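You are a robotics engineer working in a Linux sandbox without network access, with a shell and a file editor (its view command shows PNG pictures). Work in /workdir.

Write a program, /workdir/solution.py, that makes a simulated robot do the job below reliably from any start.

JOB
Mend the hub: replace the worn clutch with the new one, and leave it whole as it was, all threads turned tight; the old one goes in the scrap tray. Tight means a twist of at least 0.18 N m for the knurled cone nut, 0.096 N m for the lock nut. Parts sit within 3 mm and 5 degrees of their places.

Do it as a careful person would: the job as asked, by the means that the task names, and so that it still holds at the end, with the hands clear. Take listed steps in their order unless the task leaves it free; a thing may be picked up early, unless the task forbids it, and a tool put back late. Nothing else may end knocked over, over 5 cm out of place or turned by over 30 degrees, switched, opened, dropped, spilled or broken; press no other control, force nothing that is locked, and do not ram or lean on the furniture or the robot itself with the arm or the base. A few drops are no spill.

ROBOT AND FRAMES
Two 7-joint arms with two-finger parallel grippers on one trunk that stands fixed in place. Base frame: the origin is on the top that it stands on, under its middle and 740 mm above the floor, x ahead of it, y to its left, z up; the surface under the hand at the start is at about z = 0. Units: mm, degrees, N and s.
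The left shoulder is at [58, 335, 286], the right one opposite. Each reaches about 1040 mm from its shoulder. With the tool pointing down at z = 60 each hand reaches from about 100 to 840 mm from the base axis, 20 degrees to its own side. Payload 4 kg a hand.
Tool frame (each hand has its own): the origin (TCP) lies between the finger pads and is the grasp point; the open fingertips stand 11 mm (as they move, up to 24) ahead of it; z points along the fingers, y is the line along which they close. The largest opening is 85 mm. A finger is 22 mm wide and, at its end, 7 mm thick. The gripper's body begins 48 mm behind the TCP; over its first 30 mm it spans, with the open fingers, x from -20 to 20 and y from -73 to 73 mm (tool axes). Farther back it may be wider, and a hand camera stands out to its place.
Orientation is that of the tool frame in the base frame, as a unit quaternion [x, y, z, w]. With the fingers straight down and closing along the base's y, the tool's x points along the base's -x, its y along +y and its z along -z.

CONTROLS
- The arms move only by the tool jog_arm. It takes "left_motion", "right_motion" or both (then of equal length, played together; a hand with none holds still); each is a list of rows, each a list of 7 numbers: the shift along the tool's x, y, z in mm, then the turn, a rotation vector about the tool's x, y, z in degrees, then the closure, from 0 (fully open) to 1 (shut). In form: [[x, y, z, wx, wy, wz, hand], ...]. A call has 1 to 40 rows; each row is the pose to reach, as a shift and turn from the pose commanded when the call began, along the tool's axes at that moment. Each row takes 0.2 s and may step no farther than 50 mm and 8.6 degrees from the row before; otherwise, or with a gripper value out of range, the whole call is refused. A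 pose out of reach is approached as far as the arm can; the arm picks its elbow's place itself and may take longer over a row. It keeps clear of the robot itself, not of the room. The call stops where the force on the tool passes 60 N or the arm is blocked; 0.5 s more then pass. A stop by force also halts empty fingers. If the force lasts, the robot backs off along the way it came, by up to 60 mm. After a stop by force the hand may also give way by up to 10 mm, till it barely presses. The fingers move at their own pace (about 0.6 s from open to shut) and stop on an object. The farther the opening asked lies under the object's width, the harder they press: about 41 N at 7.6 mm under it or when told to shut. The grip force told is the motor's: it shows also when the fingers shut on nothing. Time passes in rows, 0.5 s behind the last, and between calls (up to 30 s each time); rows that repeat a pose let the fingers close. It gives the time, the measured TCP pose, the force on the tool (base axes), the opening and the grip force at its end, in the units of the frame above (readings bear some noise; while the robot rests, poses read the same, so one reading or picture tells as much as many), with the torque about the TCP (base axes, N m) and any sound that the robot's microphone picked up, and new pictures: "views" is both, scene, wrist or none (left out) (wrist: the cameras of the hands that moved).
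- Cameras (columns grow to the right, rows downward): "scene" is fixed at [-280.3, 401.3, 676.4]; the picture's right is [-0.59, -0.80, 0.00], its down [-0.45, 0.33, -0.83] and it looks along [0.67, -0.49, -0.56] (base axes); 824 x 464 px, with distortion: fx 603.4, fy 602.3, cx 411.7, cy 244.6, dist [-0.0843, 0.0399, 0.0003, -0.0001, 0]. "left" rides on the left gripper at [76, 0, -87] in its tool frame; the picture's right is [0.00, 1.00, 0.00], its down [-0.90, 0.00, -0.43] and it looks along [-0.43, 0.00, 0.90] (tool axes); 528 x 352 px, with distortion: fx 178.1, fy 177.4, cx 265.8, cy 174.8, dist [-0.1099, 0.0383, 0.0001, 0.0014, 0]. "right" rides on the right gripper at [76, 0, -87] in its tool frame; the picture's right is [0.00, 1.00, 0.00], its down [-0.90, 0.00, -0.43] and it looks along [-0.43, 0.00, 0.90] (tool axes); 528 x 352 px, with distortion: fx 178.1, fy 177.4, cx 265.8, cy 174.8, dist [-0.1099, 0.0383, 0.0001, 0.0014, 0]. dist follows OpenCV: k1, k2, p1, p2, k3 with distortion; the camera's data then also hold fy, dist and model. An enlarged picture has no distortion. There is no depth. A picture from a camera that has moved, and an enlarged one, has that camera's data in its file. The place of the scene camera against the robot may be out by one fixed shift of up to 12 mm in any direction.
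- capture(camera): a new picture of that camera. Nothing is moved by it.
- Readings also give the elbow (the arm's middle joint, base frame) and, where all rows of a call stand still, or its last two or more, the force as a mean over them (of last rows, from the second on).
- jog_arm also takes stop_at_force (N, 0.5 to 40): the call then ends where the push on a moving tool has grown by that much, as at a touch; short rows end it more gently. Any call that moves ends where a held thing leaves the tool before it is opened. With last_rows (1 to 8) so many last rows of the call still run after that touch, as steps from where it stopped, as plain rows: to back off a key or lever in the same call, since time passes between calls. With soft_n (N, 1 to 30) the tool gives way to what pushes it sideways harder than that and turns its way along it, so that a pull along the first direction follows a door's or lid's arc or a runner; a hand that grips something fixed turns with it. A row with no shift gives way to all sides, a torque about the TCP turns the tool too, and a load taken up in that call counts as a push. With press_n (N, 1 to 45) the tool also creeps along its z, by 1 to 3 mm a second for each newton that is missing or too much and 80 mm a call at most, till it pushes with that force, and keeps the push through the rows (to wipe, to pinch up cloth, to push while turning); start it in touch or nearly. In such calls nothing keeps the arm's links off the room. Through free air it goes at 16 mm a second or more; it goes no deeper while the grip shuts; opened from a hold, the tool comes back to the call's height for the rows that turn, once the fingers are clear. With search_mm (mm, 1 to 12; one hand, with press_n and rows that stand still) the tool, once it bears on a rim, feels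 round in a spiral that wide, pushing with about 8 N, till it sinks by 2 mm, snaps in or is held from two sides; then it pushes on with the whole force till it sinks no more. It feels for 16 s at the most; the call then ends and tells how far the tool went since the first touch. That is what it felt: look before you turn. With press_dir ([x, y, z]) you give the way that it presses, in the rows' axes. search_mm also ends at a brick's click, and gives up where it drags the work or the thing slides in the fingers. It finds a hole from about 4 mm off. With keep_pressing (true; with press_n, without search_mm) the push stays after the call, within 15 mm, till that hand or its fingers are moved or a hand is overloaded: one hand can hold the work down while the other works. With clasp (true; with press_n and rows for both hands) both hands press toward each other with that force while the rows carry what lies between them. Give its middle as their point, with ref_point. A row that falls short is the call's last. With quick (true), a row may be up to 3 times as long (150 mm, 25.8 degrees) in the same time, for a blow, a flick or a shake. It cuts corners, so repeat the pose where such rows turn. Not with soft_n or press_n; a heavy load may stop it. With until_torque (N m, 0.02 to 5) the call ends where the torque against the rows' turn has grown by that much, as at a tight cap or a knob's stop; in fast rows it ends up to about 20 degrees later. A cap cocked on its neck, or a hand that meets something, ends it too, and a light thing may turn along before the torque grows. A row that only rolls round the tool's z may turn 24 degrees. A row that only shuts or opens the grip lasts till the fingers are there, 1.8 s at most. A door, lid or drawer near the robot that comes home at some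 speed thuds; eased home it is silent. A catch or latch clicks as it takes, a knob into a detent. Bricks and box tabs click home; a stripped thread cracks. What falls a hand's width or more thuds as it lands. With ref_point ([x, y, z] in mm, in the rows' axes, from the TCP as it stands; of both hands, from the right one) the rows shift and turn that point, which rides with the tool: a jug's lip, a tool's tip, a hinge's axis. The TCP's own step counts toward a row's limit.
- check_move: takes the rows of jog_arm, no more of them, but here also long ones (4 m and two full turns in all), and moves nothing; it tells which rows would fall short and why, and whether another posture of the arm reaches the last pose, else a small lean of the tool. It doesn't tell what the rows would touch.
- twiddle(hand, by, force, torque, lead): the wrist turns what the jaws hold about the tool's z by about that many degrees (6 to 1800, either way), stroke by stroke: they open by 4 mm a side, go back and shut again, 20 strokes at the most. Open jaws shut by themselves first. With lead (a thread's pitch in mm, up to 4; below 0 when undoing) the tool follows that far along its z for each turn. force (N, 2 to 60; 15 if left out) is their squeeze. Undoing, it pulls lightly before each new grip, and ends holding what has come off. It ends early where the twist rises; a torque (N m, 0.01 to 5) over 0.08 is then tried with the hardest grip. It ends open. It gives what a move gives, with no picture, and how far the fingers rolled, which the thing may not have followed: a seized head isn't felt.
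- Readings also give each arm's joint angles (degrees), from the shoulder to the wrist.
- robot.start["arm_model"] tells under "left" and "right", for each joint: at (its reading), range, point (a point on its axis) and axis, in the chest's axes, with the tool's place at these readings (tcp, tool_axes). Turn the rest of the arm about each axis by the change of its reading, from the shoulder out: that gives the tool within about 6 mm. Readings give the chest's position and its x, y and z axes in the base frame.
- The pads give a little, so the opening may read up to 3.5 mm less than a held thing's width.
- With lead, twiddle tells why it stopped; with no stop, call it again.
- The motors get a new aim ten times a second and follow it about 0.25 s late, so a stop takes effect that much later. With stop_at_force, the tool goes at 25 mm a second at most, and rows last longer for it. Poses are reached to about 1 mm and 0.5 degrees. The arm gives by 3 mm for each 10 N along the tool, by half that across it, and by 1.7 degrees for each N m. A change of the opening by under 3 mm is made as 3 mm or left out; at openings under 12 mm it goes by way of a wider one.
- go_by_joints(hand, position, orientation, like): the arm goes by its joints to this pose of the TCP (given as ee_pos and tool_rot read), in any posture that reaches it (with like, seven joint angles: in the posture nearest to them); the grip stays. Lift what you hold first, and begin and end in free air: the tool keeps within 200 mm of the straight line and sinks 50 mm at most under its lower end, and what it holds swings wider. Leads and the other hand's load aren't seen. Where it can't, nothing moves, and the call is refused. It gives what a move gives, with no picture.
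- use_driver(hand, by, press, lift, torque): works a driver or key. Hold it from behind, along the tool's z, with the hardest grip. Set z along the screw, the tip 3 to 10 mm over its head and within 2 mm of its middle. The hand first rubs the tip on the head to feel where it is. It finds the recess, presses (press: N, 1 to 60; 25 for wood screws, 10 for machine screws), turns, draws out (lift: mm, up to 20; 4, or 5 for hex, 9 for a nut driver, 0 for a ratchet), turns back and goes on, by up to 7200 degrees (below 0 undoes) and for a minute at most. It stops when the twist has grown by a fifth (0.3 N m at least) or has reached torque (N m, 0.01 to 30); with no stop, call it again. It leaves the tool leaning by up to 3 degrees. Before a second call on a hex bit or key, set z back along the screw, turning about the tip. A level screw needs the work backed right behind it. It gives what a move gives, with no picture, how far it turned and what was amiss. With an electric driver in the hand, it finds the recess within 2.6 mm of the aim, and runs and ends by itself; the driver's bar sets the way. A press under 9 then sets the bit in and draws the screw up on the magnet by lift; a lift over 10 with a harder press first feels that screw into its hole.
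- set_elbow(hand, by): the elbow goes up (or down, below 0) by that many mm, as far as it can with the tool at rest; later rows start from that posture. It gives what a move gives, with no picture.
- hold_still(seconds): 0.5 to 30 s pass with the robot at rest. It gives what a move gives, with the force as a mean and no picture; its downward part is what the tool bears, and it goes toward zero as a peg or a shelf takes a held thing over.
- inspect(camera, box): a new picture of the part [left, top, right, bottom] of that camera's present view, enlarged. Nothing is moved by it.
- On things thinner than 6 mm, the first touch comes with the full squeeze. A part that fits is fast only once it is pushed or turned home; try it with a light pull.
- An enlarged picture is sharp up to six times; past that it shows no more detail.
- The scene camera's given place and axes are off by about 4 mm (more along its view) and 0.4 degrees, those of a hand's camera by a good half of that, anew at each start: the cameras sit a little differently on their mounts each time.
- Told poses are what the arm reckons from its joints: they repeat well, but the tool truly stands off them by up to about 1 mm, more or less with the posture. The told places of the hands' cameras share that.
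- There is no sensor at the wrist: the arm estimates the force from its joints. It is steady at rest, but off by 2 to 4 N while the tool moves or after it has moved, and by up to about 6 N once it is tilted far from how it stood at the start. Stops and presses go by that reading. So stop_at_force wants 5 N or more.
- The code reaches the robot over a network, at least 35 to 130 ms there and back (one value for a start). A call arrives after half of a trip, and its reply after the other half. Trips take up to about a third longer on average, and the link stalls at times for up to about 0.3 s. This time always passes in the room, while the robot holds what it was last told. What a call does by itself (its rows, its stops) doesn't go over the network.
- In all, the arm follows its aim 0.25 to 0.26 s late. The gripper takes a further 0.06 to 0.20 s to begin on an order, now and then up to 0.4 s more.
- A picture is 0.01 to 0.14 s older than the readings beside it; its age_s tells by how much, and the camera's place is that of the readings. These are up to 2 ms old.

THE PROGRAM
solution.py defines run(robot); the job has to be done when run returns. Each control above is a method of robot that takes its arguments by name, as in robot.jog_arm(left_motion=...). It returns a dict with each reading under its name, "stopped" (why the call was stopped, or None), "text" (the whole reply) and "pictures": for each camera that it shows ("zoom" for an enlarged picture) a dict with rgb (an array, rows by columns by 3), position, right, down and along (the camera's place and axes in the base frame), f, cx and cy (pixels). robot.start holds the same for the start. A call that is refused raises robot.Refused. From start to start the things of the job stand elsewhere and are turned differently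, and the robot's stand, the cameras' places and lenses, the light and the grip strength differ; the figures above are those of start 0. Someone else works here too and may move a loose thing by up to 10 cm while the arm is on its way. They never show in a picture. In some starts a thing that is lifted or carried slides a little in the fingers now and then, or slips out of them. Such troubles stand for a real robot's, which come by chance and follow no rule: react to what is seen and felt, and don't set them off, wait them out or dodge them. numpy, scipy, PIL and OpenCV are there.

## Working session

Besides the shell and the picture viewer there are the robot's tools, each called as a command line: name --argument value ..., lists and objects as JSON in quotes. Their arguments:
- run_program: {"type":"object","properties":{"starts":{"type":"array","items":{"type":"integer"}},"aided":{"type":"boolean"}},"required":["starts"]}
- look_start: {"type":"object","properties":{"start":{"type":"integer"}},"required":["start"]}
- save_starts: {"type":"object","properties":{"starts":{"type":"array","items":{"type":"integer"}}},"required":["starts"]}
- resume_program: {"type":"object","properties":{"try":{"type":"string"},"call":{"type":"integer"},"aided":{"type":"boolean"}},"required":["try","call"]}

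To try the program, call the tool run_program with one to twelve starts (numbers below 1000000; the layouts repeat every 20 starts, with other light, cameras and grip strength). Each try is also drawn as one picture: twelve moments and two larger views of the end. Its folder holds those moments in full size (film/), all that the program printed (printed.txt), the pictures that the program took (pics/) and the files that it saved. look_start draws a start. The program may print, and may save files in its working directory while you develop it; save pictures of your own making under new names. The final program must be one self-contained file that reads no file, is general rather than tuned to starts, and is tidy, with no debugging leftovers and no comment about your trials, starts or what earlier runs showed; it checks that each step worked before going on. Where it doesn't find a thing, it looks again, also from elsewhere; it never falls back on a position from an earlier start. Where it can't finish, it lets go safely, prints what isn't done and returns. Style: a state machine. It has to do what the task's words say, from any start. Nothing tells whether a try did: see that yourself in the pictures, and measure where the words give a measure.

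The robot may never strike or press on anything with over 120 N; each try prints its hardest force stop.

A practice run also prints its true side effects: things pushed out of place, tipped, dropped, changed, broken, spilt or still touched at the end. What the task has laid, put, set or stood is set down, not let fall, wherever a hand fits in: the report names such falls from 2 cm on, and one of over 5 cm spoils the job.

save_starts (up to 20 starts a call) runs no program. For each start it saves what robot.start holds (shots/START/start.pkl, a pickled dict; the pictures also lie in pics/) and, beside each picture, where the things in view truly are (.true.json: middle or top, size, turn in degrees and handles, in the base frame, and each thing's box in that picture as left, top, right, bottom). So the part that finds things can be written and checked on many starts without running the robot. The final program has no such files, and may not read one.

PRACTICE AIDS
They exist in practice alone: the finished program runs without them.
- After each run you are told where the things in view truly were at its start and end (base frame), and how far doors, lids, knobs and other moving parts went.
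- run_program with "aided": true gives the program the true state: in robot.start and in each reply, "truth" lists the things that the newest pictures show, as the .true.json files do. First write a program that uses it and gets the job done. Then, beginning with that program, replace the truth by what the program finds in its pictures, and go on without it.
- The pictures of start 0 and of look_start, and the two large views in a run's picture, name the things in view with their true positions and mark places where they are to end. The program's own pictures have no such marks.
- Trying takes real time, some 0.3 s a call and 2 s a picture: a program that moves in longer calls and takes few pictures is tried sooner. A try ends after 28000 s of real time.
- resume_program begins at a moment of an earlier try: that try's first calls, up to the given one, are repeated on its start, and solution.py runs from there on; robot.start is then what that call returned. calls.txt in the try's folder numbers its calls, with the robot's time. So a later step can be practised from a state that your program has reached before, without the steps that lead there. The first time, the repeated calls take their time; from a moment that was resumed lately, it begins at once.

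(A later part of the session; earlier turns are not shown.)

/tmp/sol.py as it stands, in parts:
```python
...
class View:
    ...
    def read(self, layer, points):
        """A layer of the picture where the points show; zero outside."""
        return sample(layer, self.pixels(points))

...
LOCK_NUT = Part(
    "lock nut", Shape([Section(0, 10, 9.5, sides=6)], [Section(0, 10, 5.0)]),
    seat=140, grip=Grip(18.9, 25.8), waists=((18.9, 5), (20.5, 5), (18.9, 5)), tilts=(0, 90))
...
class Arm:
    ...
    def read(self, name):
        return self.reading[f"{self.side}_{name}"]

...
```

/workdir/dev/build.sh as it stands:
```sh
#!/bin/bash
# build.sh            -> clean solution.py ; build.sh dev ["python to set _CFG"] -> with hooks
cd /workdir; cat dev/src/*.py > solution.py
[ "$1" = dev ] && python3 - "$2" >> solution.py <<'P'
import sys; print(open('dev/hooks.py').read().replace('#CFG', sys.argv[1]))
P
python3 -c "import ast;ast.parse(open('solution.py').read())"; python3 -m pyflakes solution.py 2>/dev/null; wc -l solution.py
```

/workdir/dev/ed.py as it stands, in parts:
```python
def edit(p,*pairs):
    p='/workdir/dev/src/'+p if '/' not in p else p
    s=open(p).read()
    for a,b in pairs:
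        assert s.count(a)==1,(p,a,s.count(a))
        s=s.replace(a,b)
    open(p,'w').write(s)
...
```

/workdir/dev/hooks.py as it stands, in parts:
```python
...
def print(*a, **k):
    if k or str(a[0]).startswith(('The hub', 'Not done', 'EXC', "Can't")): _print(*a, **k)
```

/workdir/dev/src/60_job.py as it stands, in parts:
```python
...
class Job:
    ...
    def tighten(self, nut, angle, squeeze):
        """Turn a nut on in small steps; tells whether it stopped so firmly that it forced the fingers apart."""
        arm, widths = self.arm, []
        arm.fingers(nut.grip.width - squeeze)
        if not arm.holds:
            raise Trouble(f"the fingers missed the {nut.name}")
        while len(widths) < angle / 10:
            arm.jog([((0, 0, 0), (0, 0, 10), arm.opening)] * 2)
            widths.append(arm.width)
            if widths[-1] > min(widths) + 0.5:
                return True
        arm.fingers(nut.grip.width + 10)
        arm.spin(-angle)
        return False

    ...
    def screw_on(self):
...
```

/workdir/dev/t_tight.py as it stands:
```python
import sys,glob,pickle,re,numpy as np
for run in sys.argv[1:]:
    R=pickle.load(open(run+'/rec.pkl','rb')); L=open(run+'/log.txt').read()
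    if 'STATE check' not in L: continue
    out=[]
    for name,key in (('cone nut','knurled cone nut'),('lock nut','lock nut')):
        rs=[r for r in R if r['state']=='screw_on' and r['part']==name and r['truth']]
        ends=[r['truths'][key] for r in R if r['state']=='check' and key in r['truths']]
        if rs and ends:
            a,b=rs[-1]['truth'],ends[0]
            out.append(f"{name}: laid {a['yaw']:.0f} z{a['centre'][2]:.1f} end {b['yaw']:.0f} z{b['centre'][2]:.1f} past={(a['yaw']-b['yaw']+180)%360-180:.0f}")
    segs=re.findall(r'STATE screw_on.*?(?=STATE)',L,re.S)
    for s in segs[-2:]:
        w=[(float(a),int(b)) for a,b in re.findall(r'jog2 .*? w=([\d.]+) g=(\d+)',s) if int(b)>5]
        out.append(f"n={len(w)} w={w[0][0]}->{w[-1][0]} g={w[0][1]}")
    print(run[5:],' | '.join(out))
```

```bash
cd /workdir; for r in runs/035_*; do echo == $r; grep -E "^STATE|TROUBLE|HINDER|INJECT|TIGHT|LOST" $r/log.txt | awk '/INJECT/{f=1} f' | sed -e 's/STATE //' -e 's/ t=[0-9]*//' -e 's/stack=/s/' -e 's/held=None//' -e 's/TROUBLE [a-z_]* the/!/' | tr '\n' ';' | cut -c1-1900; echo; done
```

```text
== runs/035_start122
  INJECT drop cocked 0;recover #91 s4 held=lock nut;take_off #94 s4 ;set_down #105 s4 held=lock nut;unscrew #115 s4 ;take_off #134 s4 ;  INJECT drop cocked 0;recover #149 s3 held=cone nut;take_off #152 s3 ;! cone nut isn't on the hub;recover #161 s3 ;search_for #163 s3 ;  LOST cone nut near [161.7 100.9 204.6] truth ([158.0, 100.0, 155.0], 24, 113.0);pick_up #171 s3 ;set_down #184 s3 held=cone nut;take_off #195 s3 ;  INJECT drop cocked 0;recover #209 s2 held=sprocket;take_off #212 s2 ;set_down #221 s2 held=sprocket;take_off #231 s2 ;set_down #241 s1 held=shell;take_off #251 s1 ;scrap #261 s0 held=worn clutch;pick_up #276 s0 ;put_on #288 s0 held=new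 clutch;pick_up #303 s1 ;put_on #317 s1 held=shell;pick_up #330 s2 ;put_on #344 s2 held=sprocket;pick_up #357 s3 ;put_on #371 s3 held=cone nut;screw_on #384 s4 ;pick_up #415 s4 ;put_on #429 s4 held=lock nut;screw_on #442 s5 ;check #470 s5 ;

== runs/035_start129
  INJECT drop cocked 0;recover #90 s4 held=lock nut;take_off #93 s4 ;set_down #103 s4 held=lock nut;unscrew #113 s4 ;take_off #132 s4 ;  INJECT drop cocked 0;recover #147 s3 held=cone nut;take_off #150 s3 ;! cone nut isn't on the hub;recover #159 s3 ;search_for #161 s3 ;  LOST cone nut near [210.   99.6 201.3] truth ([208.0, 100.0, 155.0], 24, 114.0);pick_up #169 s3 ;set_down #183 s3 held=cone nut;take_off #194 s3 ;  INJECT drop cocked 0;recover #209 s2 held=sprocket;take_off #212 s2 ;set_down #222 s2 held=sprocket;! part has left the fingers;recover #229 s2 held=sprocket;search_for #232 s2 ;  LOST sprocket near [ 530.3 -269.4    9.1] truth ([531.0, -271.0, 16.0], 0, -161.0);take_off #242 s2 ;set_down #253 s1 held=shell;! part has left the fingers;recover #256 s1 held=shell;take_off #259 s1 ;! shell isn't on the hub;recover #267 s1 ;search_for #269 s1 ;  LOST shell near [110.4 129.7  30.5] truth ([100.0, 4.0, 31.0], 90, 25.0);take_off #305 s1 ;scrap #315 s0 held=worn clutch;pick_up #332 s0 ;put_on #346 s0 held=new clutch;pick_up #359 s1 ;   HINDER shell 0 [];   HINDER shell 10 [];set_down #374 s1 held=shell;search_for #383 s1 ;  LOST shell near [198.2 -61.5  30.6] truth ([219.0, -98.0, 31.0], 90, 60.0);pick_up #391 s1 ;set_down #405 s1 held=shell;pick_up #418 s1 ;put_on #433 s1 held=shell;pick_up #446 s2 ;put_on #460 s2 held=sprocket;pick_up #474 s3 ;put_on #488 s3 held=cone nut;screw_on #502 s4 ;pick_up #533 s4 ;put_on #547 s4 held=lock nut;screw_on #560 s5 ;check #587 s5 ;
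```

```bash
cd /workdir && dev/build.sh dev
```

```text
2005 solution.py
```

run_program --starts '[150,151,152,153,154,155,156,157,158,159,164,169]'

```text
start 150: the program ran to its end; ended at 756 s after 402 calls; force stops 0; side effects: none; picture: runs/036_start150/film.png
truly, at the start (base frame, mm): clutch middle [292.0, 28.0, 12.0], turned -37.0 degrees; hub shell middle [210.0, 0.0, 74.0], turned -90.0 degrees; sprocket driver middle [210.0, 0.0, 112.0], turned -90.0 degrees; knurled cone nut middle [210.0, 0.0, 134.0], turned -90.0 degrees; lock nut middle [210.0, 0.0, 145.0], turned -90.0 degrees; scrap tray top [334.0, -187.0, 4.0], turned 108.0 degrees; hub leaflet middle [475.0, 141.0, 133.0], turned -89.0 degrees; scrap tray middle [334.0, -187.0, 14.0], turned 108.0 degrees
truly, at the end (base frame, mm): clutch middle [211.0, 0.0, 79.0], turned -17.0 degrees; hub shell middle [210.0, 1.0, 74.0], turned -90.0 degrees; sprocket driver middle [211.0, 1.0, 112.0], turned -89.0 degrees; knurled cone nut middle [210.0, 0.0, 134.0], turned 128.0 degrees; lock nut middle [210.0, 0.0, 145.0], turned 150.0 degrees; worn clutch middle [333.0, -184.0, 16.0], turned -89.0 degrees; scrap tray top [334.0, -187.0, 4.0], turned 108.0 degrees; scrap tray middle [334.0, -187.0, 14.0], turned 108.0 degrees
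The hub is mended and the worn clutch is in the scrap tray.

start 151: the program ran to its end; ended at 908 s after 469 calls; force stops 0; side effects: none; picture: runs/036_start151/film.png
truly, at the start (base frame, mm): clutch middle [166.0, -62.0, 12.0], turned -140.0 degrees; hub shell middle [160.0, 100.0, 74.0], turned -90.0 degrees; sprocket driver middle [160.0, 100.0, 112.0], turned -90.0 degrees; knurled cone nut middle [160.0, 100.0, 134.0], turned -90.0 degrees; lock nut middle [160.0, 100.0, 145.0], turned -90.0 degrees; scrap tray top [201.0, -252.0, 4.0], turned -81.0 degrees; hub leaflet middle [438.0, 129.0, 133.0], turned -99.0 degrees
truly, at the end (base frame, mm): clutch middle [161.0, 101.0, 79.0], turned -157.0 degrees; hub shell middle [160.0, 101.0, 74.0], turned 36.0 degrees; sprocket driver middle [160.0, 101.0, 112.0], turned -91.0 degrees; knurled cone nut middle [160.0, 100.0, 134.0], turned 119.0 degrees; lock nut middle [160.0, 100.0, 145.0], turned 160.0 degrees; worn clutch middle [200.0, -249.0, 16.0], turned 45.0 degrees; scrap tray top [201.0, -252.0, 4.0], turned -81.0 degrees; scrap tray middle [201.0, -252.0, 14.0], turned -81.0 degrees; pump valve middle [250.0, -575.0, 36.0], turned -90.0 degrees; shampoo button middle [186.0, -560.0, 18.0], turned -90.0 degrees; pump valve middle [250.0, -630.0, 36.0], turned -90.0 degrees; pump holder middle [250.0, -630.0, 22.0], turned 0.0 degrees
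The hub is mended and the worn clutch is in the scrap tray.

start 152: the program ran to its end; ended at 860 s after 450 calls; force stops 0; side effects: none; picture: runs/036_start152/film.png
truly, at the start (base frame, mm): clutch middle [299.0, 56.0, 12.0], turned 139.0 degrees; hub shell middle [210.0, 50.0, 74.0], turned -90.0 degrees; sprocket driver middle [210.0, 50.0, 112.0], turned -90.0 degrees; knurled cone nut middle [210.0, 50.0, 134.0], turned -90.0 degrees; lock nut middle [210.0, 50.0, 145.0], turned -90.0 degrees; scrap tray top [322.0, -371.0, 4.0], turned -54.0 degrees; hub leaflet middle [490.0, 29.0, 133.0], turned -104.0 degrees; scrap tray middle [322.0, -371.0, 14.0], turned -54.0 degrees
truly, at the end (base frame, mm): clutch middle [211.0, 51.0, 79.0], turned 169.0 degrees; hub shell middle [209.0, 50.0, 74.0], turned -97.0 degrees; sprocket driver middle [209.0, 51.0, 112.0], turned -89.0 degrees; knurled cone nut middle [210.0, 50.0, 134.0], turned 167.0 degrees; lock nut middle [210.0, 50.0, 145.0], turned 160.0 degrees; worn clutch middle [324.0, -368.0, 16.0], turned -114.0 degrees; scrap tray top [322.0, -371.0, 4.0], turned -54.0 degrees; scrap tray middle [322.0, -371.0, 14.0], turned -54.0 degrees; pump valve middle [300.0, -625.0, 36.0], turned -90.0 degrees; shampoo button middle [236.0, -610.0, 18.0], turned -90.0 degrees; pump valve middle [300.0, -680.0, 36.0], turned -90.0 degrees; pump holder middle [300.0, -680.0, 22.0], turned 0.0 degrees; body wash button middle [236.0, -690.0, 18.0], turned -90.0 degrees; dispenser leaflet middle [519.0, -670.0, 133.0], turned -90.0 degrees; locking bar middle [186.0, -690.0, 9.0], turned -90.0 degrees
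The hub is mended and the worn clutch is in the scrap tray.

start 153: the program ran to its end; ended at 790 s after 405 calls; force stops 0; side effects: none; picture: runs/036_start153/film.png
truly, at the start (base frame, mm): clutch middle [160.0, 36.0, 12.0], turned -157.0 degrees; hub shell middle [450.0, 90.0, 74.0], turned 180.0 degrees; sprocket driver middle [450.0, 90.0, 112.0], turned 180.0 degrees; knurled cone nut middle [450.0, 90.0, 134.0], turned 180.0 degrees; lock nut middle [450.0, 90.0, 145.0], turned 180.0 degrees; scrap tray top [295.0, 216.0, 4.0], turned -15.0 degrees; hub leaflet middle [543.0, -152.0, 133.0], turned -171.0 degrees; scrap tray middle [295.0, 216.0, 14.0], turned -15.0 degrees
truly, at the end (base frame, mm): clutch middle [450.0, 90.0, 79.0], turned 83.0 degrees; hub shell middle [450.0, 90.0, 74.0], turned 179.0 degrees; sprocket driver middle [451.0, 90.0, 112.0], turned -180.0 degrees; knurled cone nut middle [450.0, 90.0, 134.0], turned 70.0 degrees; lock nut middle [450.0, 90.0, 145.0], turned 69.0 degrees; worn clutch middle [294.0, 218.0, 16.0], turned -80.0 degrees; scrap tray top [295.0, 216.0, 4.0], turned -15.0 degrees; scrap tray middle [295.0, 216.0, 14.0], turned -15.0 degrees
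The hub is mended and the worn clutch is in the scrap tray.

start 154: the program ran to its end; ended at 915 s after 477 calls; force stops 0; side effects: none; picture: runs/036_start154/film.png
truly, at the start (base frame, mm): clutch middle [203.0, -168.0, 12.0], turned 0.0 degrees; hub shell middle [210.0, 50.0, 74.0], turned -90.0 degrees; sprocket driver middle [210.0, 50.0, 112.0], turned -90.0 degrees; knurled cone nut middle [210.0, 50.0, 134.0], turned -90.0 degrees; lock nut middle [210.0, 50.0, 145.0], turned -90.0 degrees; scrap tray top [450.0, -242.0, 4.0], turned -80.0 degrees; hub leaflet middle [430.0, 201.0, 133.0], turned -91.0 degrees; scrap tray middle [450.0, -242.0, 14.0], turned -80.0 degrees
truly, at the end (base frame, mm): clutch middle [210.0, 51.0, 79.0], turned -36.0 degrees; hub shell middle [210.0, 50.0, 74.0], turned -86.0 degrees; sprocket driver middle [209.0, 50.0, 112.0], turned 110.0 degrees; knurled cone nut middle [210.0, 50.0, 134.0], turned 102.0 degrees; lock nut middle [210.0, 50.0, 145.0], turned -150.0 degrees; worn clutch middle [450.0, -243.0, 16.0], turned -146.0 degrees; scrap tray top [450.0, -243.0, 4.0], turned -80.0 degrees; scrap tray middle [450.0, -243.0, 14.0], turned -80.0 degrees
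The hub is mended and the worn clutch is in the scrap tray.

start 155: the program ran to its end; ended at 797 s after 417 calls; force stops 0; side effects: none; picture: runs/036_start155/film.png
truly, at the start (base frame, mm): clutch middle [235.0, -133.0, 12.0], turned 54.0 degrees; hub shell middle [210.0, 0.0, 74.0], turned -90.0 degrees; sprocket driver middle [210.0, 0.0, 112.0], turned -90.0 degrees; knurled cone nut middle [210.0, 0.0, 134.0], turned -90.0 degrees; lock nut middle [210.0, 0.0, 145.0], turned -90.0 degrees; scrap tray top [387.0, -244.0, 4.0], turned -63.0 degrees; hub leaflet middle [415.0, 75.0, 133.0], turned -99.0 degrees; scrap tray middle [387.0, -244.0, 14.0], turned -63.0 degrees
truly, at the end (base frame, mm): clutch middle [210.0, -1.0, 79.0], turned -143.0 degrees; hub shell middle [209.0, 0.0, 74.0], turned -90.0 degrees; sprocket driver middle [209.0, 0.0, 112.0], turned -90.0 degrees; knurled cone nut middle [210.0, 0.0, 134.0], turned 114.0 degrees; lock nut middle [210.0, 0.0, 145.0], turned -161.0 degrees; worn clutch middle [384.0, -239.0, 16.0], turned 129.0 degrees; scrap tray top [386.0, -244.0, 4.0], turned -63.0 degrees; scrap tray middle [386.0, -244.0, 14.0], turned -63.0 degrees; hub leaflet middle [415.0, 75.0, 133.0], turned -99.0 degrees
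The hub is mended and the worn clutch is in the scrap tray.

start 156: the program ran to its end; ended at 866 s after 437 calls; force stops 0; side effects: none; picture: runs/036_start156/film.png
truly, at the start (base frame, mm): clutch middle [367.0, -132.0, 12.0], turned -48.0 degrees; hub shell middle [210.0, 100.0, 74.0], turned -90.0 degrees; sprocket driver middle [210.0, 100.0, 112.0], turned -90.0 degrees; knurled cone nut middle [210.0, 100.0, 134.0], turned -90.0 degrees; lock nut middle [210.0, 100.0, 145.0], turned -90.0 degrees; scrap tray top [368.0, -232.0, 4.0], turned -90.0 degrees; hub leaflet middle [530.0, 73.0, 133.0], turned -85.0 degrees; scrap tray middle [368.0, -232.0, 14.0], turned -90.0 degrees
truly, at the end (base frame, mm): clutch middle [210.0, 100.0, 79.0], turned 142.0 degrees; hub shell middle [210.0, 99.0, 74.0], turned -90.0 degrees; sprocket driver middle [210.0, 99.0, 112.0], turned -91.0 degrees; knurled cone nut middle [210.0, 100.0, 134.0], turned 113.0 degrees; lock nut middle [210.0, 100.0, 145.0], turned -130.0 degrees; worn clutch middle [366.0, -228.0, 16.0], turned -96.0 degrees; scrap tray top [367.0, -232.0, 4.0], turned -90.0 degrees; scrap tray middle [367.0, -232.0, 14.0], turned -90.0 degrees; pump valve middle [300.0, -575.0, 36.0], turned -90.0 degrees; shampoo button middle [236.0, -560.0, 18.0], turned -90.0 degrees
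The hub is mended and the worn clutch is in the scrap tray.

start 157: the program ran to its end; ended at 810 s after 424 calls; force stops 0; side effects: none; picture: runs/036_start157/film.png
truly, at the start (base frame, mm): clutch middle [90.0, -49.0, 12.0], turned 13.0 degrees; hub shell middle [160.0, 100.0, 74.0], turned -90.0 degrees; sprocket driver middle [160.0, 100.0, 112.0], turned -90.0 degrees; knurled cone nut middle [160.0, 100.0, 134.0], turned -90.0 degrees; lock nut middle [160.0, 100.0, 145.0], turned -90.0 degrees; scrap tray top [290.0, -284.0, 4.0], turned -83.0 degrees; hub leaflet middle [439.0, 225.0, 133.0], turned -89.0 degrees
truly, at the end (base frame, mm): clutch middle [160.0, 101.0, 79.0], turned 11.0 degrees; hub shell middle [160.0, 100.0, 74.0], turned -88.0 degrees; sprocket driver middle [160.0, 101.0, 112.0], turned -90.0 degrees; knurled cone nut middle [160.0, 100.0, 134.0], turned 117.0 degrees; lock nut middle [160.0, 100.0, 145.0], turned 150.0 degrees; worn clutch middle [291.0, -286.0, 16.0], turned -129.0 degrees; scrap tray top [290.0, -283.0, 4.0], turned -83.0 degrees; scrap tray middle [290.0, -283.0, 14.0], turned -83.0 degrees; pump valve middle [250.0, -575.0, 36.0], turned -90.0 degrees; shampoo button middle [186.0, -560.0, 18.0], turned -90.0 degrees; pump valve middle [250.0, -630.0, 36.0], turned -90.0 degrees; pump holder middle [250.0, -630.0, 22.0], turned 0.0 degrees; dispenser leaflet middle [469.0, -620.0, 133.0], turned -90.0 degrees; body wash button middle [186.0, -640.0, 18.0], turned -90.0 degrees
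The hub is mended and the worn clutch is in the scrap tray.

start 158: the program ran to its end; ended at 856 s after 432 calls; force stops 0; side effects: none; picture: runs/036_start158/film.png
truly, at the start (base frame, mm): clutch middle [119.0, 84.0, 12.0], turned -4.0 degrees; hub shell middle [210.0, 100.0, 74.0], turned -90.0 degrees; sprocket driver middle [210.0, 100.0, 112.0], turned -90.0 degrees; knurled cone nut middle [210.0, 100.0, 134.0], turned -90.0 degrees; lock nut middle [210.0, 100.0, 145.0], turned -90.0 degrees; scrap tray top [320.0, -299.0, 4.0], turned -76.0 degrees; hub leaflet middle [423.0, 297.0, 133.0], turned -89.0 degrees; scrap tray middle [320.0, -299.0, 14.0], turned -76.0 degrees
truly, at the end (base frame, mm): clutch middle [210.0, 101.0, 79.0], turned -154.0 degrees; hub shell middle [210.0, 101.0, 74.0], turned -95.0 degrees; sprocket driver middle [210.0, 101.0, 112.0], turned -90.0 degrees; knurled cone nut middle [210.0, 100.0, 134.0], turned 115.0 degrees; lock nut middle [210.0, 100.0, 145.0], turned 149.0 degrees; worn clutch middle [320.0, -296.0, 16.0], turned -83.0 degrees; scrap tray top [320.0, -299.0, 4.0], turned -76.0 degrees; scrap tray middle [320.0, -299.0, 14.0], turned -76.0 degrees; pump valve middle [300.0, -575.0, 36.0], turned -90.0 degrees; shampoo button middle [236.0, -560.0, 18.0], turned -90.0 degrees
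The hub is mended and the worn clutch is in the scrap tray.

start 159: the program ran to its end; ended at 872 s after 449 calls; force stops 0; side effects: none; picture: runs/036_start159/film.png
truly, at the start (base frame, mm): clutch middle [275.0, 36.0, 12.0], turned -159.0 degrees; hub shell middle [160.0, 150.0, 74.0], turned -90.0 degrees; sprocket driver middle [160.0, 150.0, 112.0], turned -90.0 degrees; knurled cone nut middle [160.0, 150.0, 134.0], turned -90.0 degrees; lock nut middle [160.0, 150.0, 145.0], turned -90.0 degrees; scrap tray top [242.0, -174.0, 4.0], turned -80.0 degrees; scrap tray middle [242.0, -174.0, 14.0], turned -80.0 degrees; hub leaflet middle [426.0, 311.0, 133.0], turned -74.0 degrees; game leaflet middle [726.0, 50.0, 133.0], turned 90.0 degrees
truly, at the end (base frame, mm): clutch middle [160.0, 149.0, 79.0], turned -146.0 degrees; hub shell middle [160.0, 150.0, 74.0], turned -78.0 degrees; sprocket driver middle [160.0, 150.0, 112.0], turned -90.0 degrees; knurled cone nut middle [160.0, 150.0, 134.0], turned 147.0 degrees; lock nut middle [160.0, 150.0, 145.0], turned -1.0 degrees; worn clutch middle [243.0, -170.0, 16.0], turned 23.0 degrees; scrap tray top [242.0, -174.0, 4.0], turned -80.0 degrees; scrap tray middle [242.0, -174.0, 14.0], turned -80.0 degrees
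The hub is mended and the worn clutch is in the scrap tray.

start 164: the program ran to its end; ended at 862 s after 445 calls; force stops 0; side effects: none; picture: runs/036_start164/film.png
truly, at the start (base frame, mm): clutch middle [3.0, 120.0, 12.0], turned 82.0 degrees; hub shell middle [110.0, 100.0, 74.0], turned -90.0 degrees; sprocket driver middle [110.0, 100.0, 112.0], turned -90.0 degrees; knurled cone nut middle [110.0, 100.0, 134.0], turned -90.0 degrees; lock nut middle [110.0, 100.0, 145.0], turned -90.0 degrees; scrap tray top [243.0, -248.0, 4.0], turned -93.0 degrees; hub leaflet middle [407.0, 98.0, 133.0], turned -90.0 degrees; scrap tray middle [243.0, -248.0, 14.0], turned -93.0 degrees
truly, at the end (base frame, mm): hub shell middle [110.0, 100.0, 74.0], turned -91.0 degrees; sprocket driver middle [110.0, 100.0, 112.0], turned -90.0 degrees; knurled cone nut middle [110.0, 100.0, 134.0], turned 99.0 degrees; lock nut middle [110.0, 100.0, 145.0], turned 120.0 degrees; worn clutch middle [241.0, -242.0, 16.0], turned -50.0 degrees; scrap tray top [243.0, -248.0, 4.0], turned -93.0 degrees; scrap tray middle [243.0, -248.0, 14.0], turned -93.0 degrees; hub leaflet middle [407.0, 98.0, 133.0], turned -90.0 degrees
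The hub is mended and the worn clutch is in the scrap tray.

start 169: the program ran to its end; ended at 863 s after 446 calls; force stops 0; side effects: none; picture: runs/036_start169/film.png
truly, at the start (base frame, mm): clutch middle [223.0, -26.0, 12.0], turned 132.0 degrees; hub shell middle [210.0, 100.0, 74.0], turned -90.0 degrees; sprocket driver middle [210.0, 100.0, 112.0], turned -90.0 degrees; knurled cone nut middle [210.0, 100.0, 134.0], turned -90.0 degrees; lock nut middle [210.0, 100.0, 145.0], turned -90.0 degrees; scrap tray top [258.0, -286.0, 4.0], turned -81.0 degrees; hub leaflet middle [464.0, 97.0, 133.0], turned -108.0 degrees; scrap tray middle [258.0, -286.0, 14.0], turned -81.0 degrees
truly, at the end (base frame, mm): clutch middle [211.0, 100.0, 79.0], turned -69.0 degrees; hub shell middle [211.0, 100.0, 74.0], turned -92.0 degrees; sprocket driver middle [210.0, 101.0, 112.0], turned -91.0 degrees; knurled cone nut middle [210.0, 100.0, 134.0], turned 144.0 degrees; lock nut middle [210.0, 100.0, 145.0], turned -89.0 degrees; worn clutch middle [262.0, -277.0, 16.0], turned 19.0 degrees; scrap tray top [258.0, -286.0, 4.0], turned -81.0 degrees; scrap tray middle [258.0, -286.0, 14.0], turned -81.0 degrees; pump valve middle [300.0, -575.0, 36.0], turned -90.0 degrees; shampoo button middle [236.0, -560.0, 18.0], turned -90.0 degrees; pump valve middle [300.0, -630.0, 36.0], turned -90.0 degrees; pump holder middle [300.0, -630.0, 22.0], turned 0.0 degrees; body wash button middle [236.0, -640.0, 18.0], turned -90.0 degrees; locking bar middle [186.0, -640.0, 9.0], turned -90.0 degrees
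The hub is mended and the worn clutch is in the scrap tray.
```

```bash
cd /workdir; for r in runs/036_*; do echo "== $r: $(grep -E "TROUBLE|HINDER.*\['|TIGHT|REFUSED|blocked|thud" $r/log.txt | sed -e 's/TROUBLE //' -e 's/.*heard: thud.*/thud/' | cut -c1-70 | tr '\n' ';' | cut -c1-500)"; done; python3 dev/t_tight.py $(ls runs | grep ^036) 2>&1 | cut -c1-200 | tail -26; grep "SEE new clutch hub" runs/036_start164/log.txt | tail -2
```

```text
== runs/036_start150: 
== runs/036_start151:   #203 REFUSED go_by_joints it found no way there; nothing moved;pick_up the fingers missed the shell;
== runs/036_start152: pick_up the right arm stopped short: no room;pick_up the part has left the fingers;take_off the shell isn't on the hub;
== runs/036_start153: thud;set_down the part has left the fingers;
== runs/036_start154: thud;set_down the part has left the fingers;take_off the part has left the fingers;thud;set_down the part has left the fingers;pick_up the part has left the fingers;
== runs/036_start155: 
== runs/036_start156: 
== runs/036_start157: 
== runs/036_start158:    TIGHT leg 205 set_down;
== runs/036_start159: take_off the part has left the fingers;thud;put_on the part has left the fingers;
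== runs/036_start164: 
== runs/036_start169: 
Traceback (most recent call last):
  File "/workdir/dev/t_tight.py", line 3, in <module>
    R=pickle.load(open(run+'/rec.pkl','rb')); L=open(run+'/log.txt').read()
                  ~~~~^^^^^^^^^^^^^^^^^^^^^
FileNotFoundError: [Errno 2] No such file or directory: '036_start150/rec.pkl'
   #259 SEE new clutch hub m=0.41 [109.4 100.6  78.9] tilt=0 az=-10  
   #259 SEE new clutch hub m=0.41 [109.4 100.6  78.8] tilt=0 az=-10  
```

```bash
cd /workdir && cat dev/t_tight.py | head -30; python3 dev/t_tight.py runs/036_* 2>&1 | cut -c1-220 | tail -26; echo; awk '/STATE pick_up/{buf=""} {buf=buf"\n"$0} /TROUBLE pick_up the right arm stopped short/{print buf}' runs/036_start152/log.txt | cut -c1-200 | tail -8;  awk '/STATE pick_up/{buf=""} {buf=buf"\n"$0} /TROUBLE pick_up the fingers missed/{print buf}' runs/036_start151/log.txt | cut -c1-200 | tail -9
```

```text
import sys,glob,pickle,re,numpy as np
for run in sys.argv[1:]:
    R=pickle.load(open(run+'/rec.pkl','rb')); L=open(run+'/log.txt').read()
    if 'STATE check' not in L: continue
    out=[]
    for name,key in (('cone nut','knurled cone nut'),('lock nut','lock nut')):
        rs=[r for r in R if r['state']=='screw_on' and r['part']==name and r['truth']]
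        ends=[r['truths'][key] for r in R if r['state']=='check' and key in r['truths']]
        if rs and ends:
            a,b=rs[-1]['truth'],ends[0]
            out.append(f"{name}: laid {a['yaw']:.0f} z{a['centre'][2]:.1f} end {b['yaw']:.0f} z{b['centre'][2]:.1f} past={(a['yaw']-b['yaw']+180)%360-180:.0f}")
    segs=re.findall(r'STATE screw_on.*?(?=STATE)',L,re.S)
    for s in segs[-2:]:
        w=[(float(a),int(b)) for a,b in re.findall(r'jog2 .*? w=([\d.]+) g=(\d+)',s) if int(b)>5]
        out.append(f"n={len(w)} w={w[0][0]}->{w[-1][0]} g={w[0][1]}")
    print(run[5:],' | '.join(out))
036_start150 n=11 w=24.8->25.9 g=35 | n=7 w=18.7->20.3 g=26
036_start151 n=13 w=26.0->26.0 g=36 | n=7 w=19.2->20.3 g=39
036_start152 n=11 w=24.8->25.9 g=41 | n=7 w=18.9->20.5 g=33
036_start153 n=11 w=24.7->25.8 g=34 | n=7 w=19.4->20.5 g=23
036_start154 n=13 w=25.6->25.6 g=33 | n=7 w=18.8->20.4 g=29
036_start155 n=12 w=26.0->25.5 g=38 | n=7 w=19.1->20.5 g=26
036_start156 n=13 w=26.0->26.0 g=29 | n=7 w=19.2->20.4 g=32
036_start157 n=13 w=25.5->25.8 g=28 | n=7 w=19.0->20.4 g=25
036_start158 n=9 w=25.5->26.1 g=37 | n=7 w=19.1->20.3 g=32
036_start159 n=10 w=25.2->25.6 g=42 | n=7 w=19.2->20.4 g=33
036_start164 n=12 w=25.7->26.1 g=30 | n=7 w=19.1->20.3 g=20
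036_start169 n=13 w=25.9->25.6 g=37 | n=6 w=19.3->19.3 g=24


STATE pick_up #203 t=401 stack=0 held=None
  #204 jog6 t=403 p=[ 322.5 -366.7  319.9] yaw=100 ln=0.1 F=[-1 -1 -3] w=49.7 g=0 tz=-0.18 q3567=[-36, -4, 76, 115] ez=704 
  #205 go_0 t=416 p=[298.4  63.5 319.9] yaw=-66 ln=0.2 F=[ 0  0 -1] w=49.7 g=0 tz=-0.06 q3567=[-1, 1, 81, -126] ez=679 
  #207 jog8 t=419 p=[298.1  63.1 319.8] yaw=-89 ln=33.2 F=[ 0  1 -1] w=49.7 g=0 tz=-0.19 q3567=[27, 1, 118, -142] ez=579 
  #208 jog6 t=420 p=[298.6  70.1  82.7] yaw=-89 ln=33.5 F=[0 0 0] w=50.0 g=0 tz=-0.22 q3567=[24, -4, 87, -148] ez=502 
TROUBLE pick_up the right arm stopped short: no room
  #237 jog4 t=459 p=[249.  171.9 142.5] yaw=140 ln=0.1 F=[ 2  1 -2] w=62.9 g=0 tz=0.08 q3567=[2, -1, 59, 72] ez=612 
   APPROACH n=13 got=0
   #239 SEE shell table m=0.61 [249.2 171.4  36.4] tilt=0 az=120  
   #239 SEE shell table m=0.62 [249.2 171.3  36.3] tilt=0 az=120  
  #240 jog7 t=462 p=[249.3 171.8 112.2] yaw=140 ln=0.1 F=[ 1  0 -1] w=62.9 g=0 tz=0.14 q3567=[1, -1, 55, 71] ez=601 
  #241 jog1 t=462 p=[249.3 171.8 112.3] yaw=140 ln=0.1 F=[ 2  0 -1] w=62.9 g=0 tz=0.13 q3567=[1, -1, 55, 71] ez=602 
  #243 jog6 t=465 p=[248.9 171.9  87.1] yaw=140 ln=0.1 F=[ 3 -1 -2] w=62.9 g=0 tz=0.19 q3567=[1, -1, 52, 71] ez=591 
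  #245 jog1 t=468 p=[249.  172.   87.5] yaw=140 ln=0.1 F=[ 3 -2 -2] w=34.8 g=0 tz=0.18 q3567=[1, -1, 52, 72] ez=592 
TROUBLE pick_up the fingers missed the shell
```

```bash
cd /workdir && for s in 169 164; do awk '/STATE screw_on/{buf=""} {buf=buf"\n"$0} /STATE check/{print buf}' runs/036_start$s/log.txt | grep -v SEE | tail -12 | sed -e 's/q3567.*//' | cut -c1-130; done; awk '/STATE screw_on/{n++} n==1' runs/036_start158/log.txt | awk '/STATE pick_up/{exit} 1' | tail -14 | sed -e 's/q3567.*//' | cut -c1-130
```

```text
  #422 jog24 t=829 p=[211.3 100.6 166.1] yaw=181 ln=0.2 F=[1 1 1] w=29.2 g=0 tz=-0.15 
  #423 jog18 t=835 p=[211.8 100.1 165.8] yaw=180 ln=-0.1 F=[ 1 -2  1] w=29.2 g=0 tz=-0.12 
  #424 jog1 t=836 p=[211.6  99.9 165.8] yaw=180 ln=-0.0 F=[ 2 -2  1] w=19.3 g=24 tz=-0.12 
  #425 jog2 t=837 p=[211.5  99.7 165.7] yaw=170 ln=0.0 F=[ 1 -4  1] w=19.3 g=24 tz=0.07 
  #426 jog2 t=838 p=[211.5  99.7 165.6] yaw=160 ln=-0.1 F=[ 3 -3  3] w=19.3 g=24 tz=-0.12 
  #427 jog2 t=839 p=[211.3  99.5 165.5] yaw=150 ln=-0.2 F=[ 2 -2  2] w=19.3 g=24 tz=-0.11 
  #428 jog2 t=840 p=[211.2  99.4 165.5] yaw=140 ln=-0.3 F=[ 1 -3  1] w=18.7 g=24 tz=-0.09 
  #429 jog2 t=841 p=[211.   99.2 165.5] yaw=130 ln=-0.1 F=[ 2 -4  2] w=18.7 g=24 tz=-0.03 
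  #430 jog2 t=842 p=[211.1  99.3 165.3] yaw=121 ln=-0.3 F=[ 1 -4  1] w=19.3 g=24 tz=0.02 
  #431 jog1 t=843 p=[211.7 100.3 165.5] yaw=120 ln=0.1 F=[ 1 -2  0] w=36.4 g=0 tz=-0.10 
  #432 jog2 t=844 p=[211.1  99.8 210.7] yaw=120 ln=0.2 F=[ 0  0 -1] w=36.4 g=0 tz=-0.20 
STATE check #432 t=844 stack=5 held=None
  #419 jog18 t=829 p=[109.7 100.2 165.7] yaw=210 ln=-0.1 F=[0 2 0] w=29.2 g=0 tz=-0.13 
  #420 jog1 t=831 p=[109.9 100.1 165.8] yaw=210 ln=-0.1 F=[ 4  3 -1] w=19.1 g=20 tz=0.00 
  #421 jog2 t=832 p=[109.8 100.1 165.7] yaw=200 ln=-0.2 F=[3 4 0] w=19.1 g=20 tz=-0.01 
  #422 jog2 t=833 p=[109.8 100.1 165.7] yaw=190 ln=-0.2 F=[1 0 1] w=19.1 g=20 tz=-0.08 
  #423 jog2 t=834 p=[109.8 100.2 165.7] yaw=180 ln=-0.2 F=[ 1 -1  2] w=19.1 g=20 tz=-0.05 
  #424 jog2 t=835 p=[109.8 100.2 165.6] yaw=170 ln=-0.2 F=[2 0 1] w=19.1 g=20 tz=0.06 
  #425 jog2 t=836 p=[109.8 100.2 165.6] yaw=160 ln=-0.2 F=[2 1 1] w=19.1 g=20 tz=0.11 
  #426 jog2 t=837 p=[109.8 100.2 165.6] yaw=150 ln=-0.2 F=[2 1 1] w=19.1 g=20 tz=0.23 
  #427 jog2 t=838 p=[109.8 100.2 165.5] yaw=141 ln=-0.2 F=[ 2  1 -1] w=20.3 g=34 tz=0.30 
  #428 jog1 t=840 p=[109.8 100.2 165.5] yaw=140 ln=-0.3 F=[1 1 0] w=36.3 g=0 tz=0.01 
  #429 jog2 t=840 p=[109.3  99.9 211.4] yaw=140 ln=-0.2 F=[ 3  2 -1] w=36.3 g=0 tz=0.08 
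STATE check #429 t=840 stack=5 held=None
  #350 jog24 t=691 p=[209.3 100.5 153.8] yaw=191 ln=-0.0 F=[ 1  0 -1] w=34.8 g=0 tz=-0.07 
  #351 jog18 t=697 p=[209.5 101.  153.5] yaw=191 ln=0.1 F=[ 0 -3 -3] w=34.5 g=0 tz=-0.07 
  #352 jog1 t=698 p=[209.5 100.5 153.6] yaw=191 ln=0.1 F=[ 0 -3 -2] w=25.5 g=37 tz=-0.04 
  #353 jog2 t=700 p=[209.5 100.5 153.5] yaw=181 ln=0.1 F=[ 0 -1 -2] w=25.5 g=37 tz=-0.17 
  #354 jog2 t=700 p=[209.5 100.6 153.5] yaw=171 ln=0.1 F=[-1 -1 -4] w=25.5 g=37 tz=-0.12 
  #355 jog2 t=702 p=[209.5 100.7 153.5] yaw=161 ln=0.1 F=[-3  0 -2] w=25.5 g=37 tz=-0.17 
  #356 jog2 t=702 p=[209.6 100.8 153.4] yaw=151 ln=0.3 F=[ 0  2 -1] w=25.5 g=36 tz=-0.17 
  #357 jog2 t=704 p=[209.7 100.9 153.4] yaw=141 ln=0.3 F=[ 0 -1  0] w=25.5 g=37 tz=-0.08 
  #358 jog2 t=704 p=[209.7 100.9 153.4] yaw=131 ln=0.2 F=[ 0 -1 -1] w=25.5 g=37 tz=-0.04 
  #359 jog2 t=706 p=[209.7 101.  153.3] yaw=121 ln=0.2 F=[ 1  1 -1] w=25.5 g=37 tz=-0.10 
  #360 jog2 t=706 p=[209.8 101.  153.3] yaw=111 ln=0.2 F=[-2  3 -2] w=25.5 g=37 tz=-0.22 
  #361 jog2 t=708 p=[209.9 101.1 153.3] yaw=101 ln=0.2 F=[ 1 -1 -2] w=26.1 g=38 tz=0.09 
  #362 jog1 t=709 p=[209.9 101.1 153.3] yaw=101 ln=0.2 F=[ 0  0 -3] w=41.5 g=0 tz=-0.12 
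  #363 jog2 t=710 p=[208.9 100.6 199. ] yaw=101 ln=0.2 F=[-1 -1 -2] w=41.5 g=0 tz=-0.12 
```

```bash
cd /workdir; grep -h "heard" runs/0[23]*/log.txt | grep -o "heard: [a-z, ]*" | sort | uniq -c; python3 - <<'EOF'
import glob,re
rows=[]
for f in sorted(glob.glob('/workdir/runs/0[23]*/log.txt')):
    L=open(f).read()
    if 'STATE check' not in L or 'tz=' not in L: continue
    s=re.findall(r'STATE screw_on.*?(?=STATE)',L,re.S)[-1]
    w=[(float(a),int(b),float(c)) for a,b,c in re.findall(r'jog2 .*? w=([\d.]+) g=(\d+) tz=([-\d.]+)',s) if int(b)>5]
    base=sorted(x[2] for x in w[:4])[1]
    rows.append((round(w[-1][0]-min(x[0] for x in w),1),f.split('/')[-2][1:],len(w),w[-1][1],round(w[-1][2]-base,2)))
print(len(rows)); print(sorted(rows)[:14]); print(sorted(rows)[-4:])
EOF
```

```text
     49 heard: thud
     21 heard: thud 
      4 heard: thud, thud
45
[(0.6, '31_start125', 6, 25, 0.15), (0.6, '36_start169', 6, 24, 0.13), (0.8, '28_start103', 7, 29, 0.27), (1.0, '34_start125', 7, 30, 0.2), (1.1, '28_start112', 7, 30, 0.36), (1.1, '31_start127', 7, 30, 0.45), (1.1, '31_start138', 7, 34, 0.37), (1.1, '33_start138', 7, 34, 0.48), (1.1, '34_start127', 7, 30, 0.19), (1.1, '36_start151', 7, 39, 0.58), (1.2, '28_start111', 7, 28, 0.42), (1.2, '31_start129', 7, 30, 0.33), (1.2, '33_start135', 7, 24, 0.23), (1.2, '35_start122', 7, 20, 0.26)]
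[(1.6, '36_start152', 7, 38, 0.41), (1.6, '36_start154', 7, 34, 0.46), (1.8, '28_start106', 7, 27, 0.38), (1.9, '36_start153', 7, 27, 0.46)]
```

```bash
cd /workdir && python3 - <<'EOF'
import sys; sys.path.insert(0,'/workdir/dev')
from ed import *
edit('60_job.py',
('''        arm, widths = self.arm, []
''','''        arm, widths, spread = self.arm, [], 0.9 if nut is LOCK_NUT else 0.5
'''),
("            if widths[-1] > min(widths) + 0.5:","            if widths[-1] > min(widths) + spread:"))
EOF
dev/build.sh dev
```

```text
2005 solution.py
```

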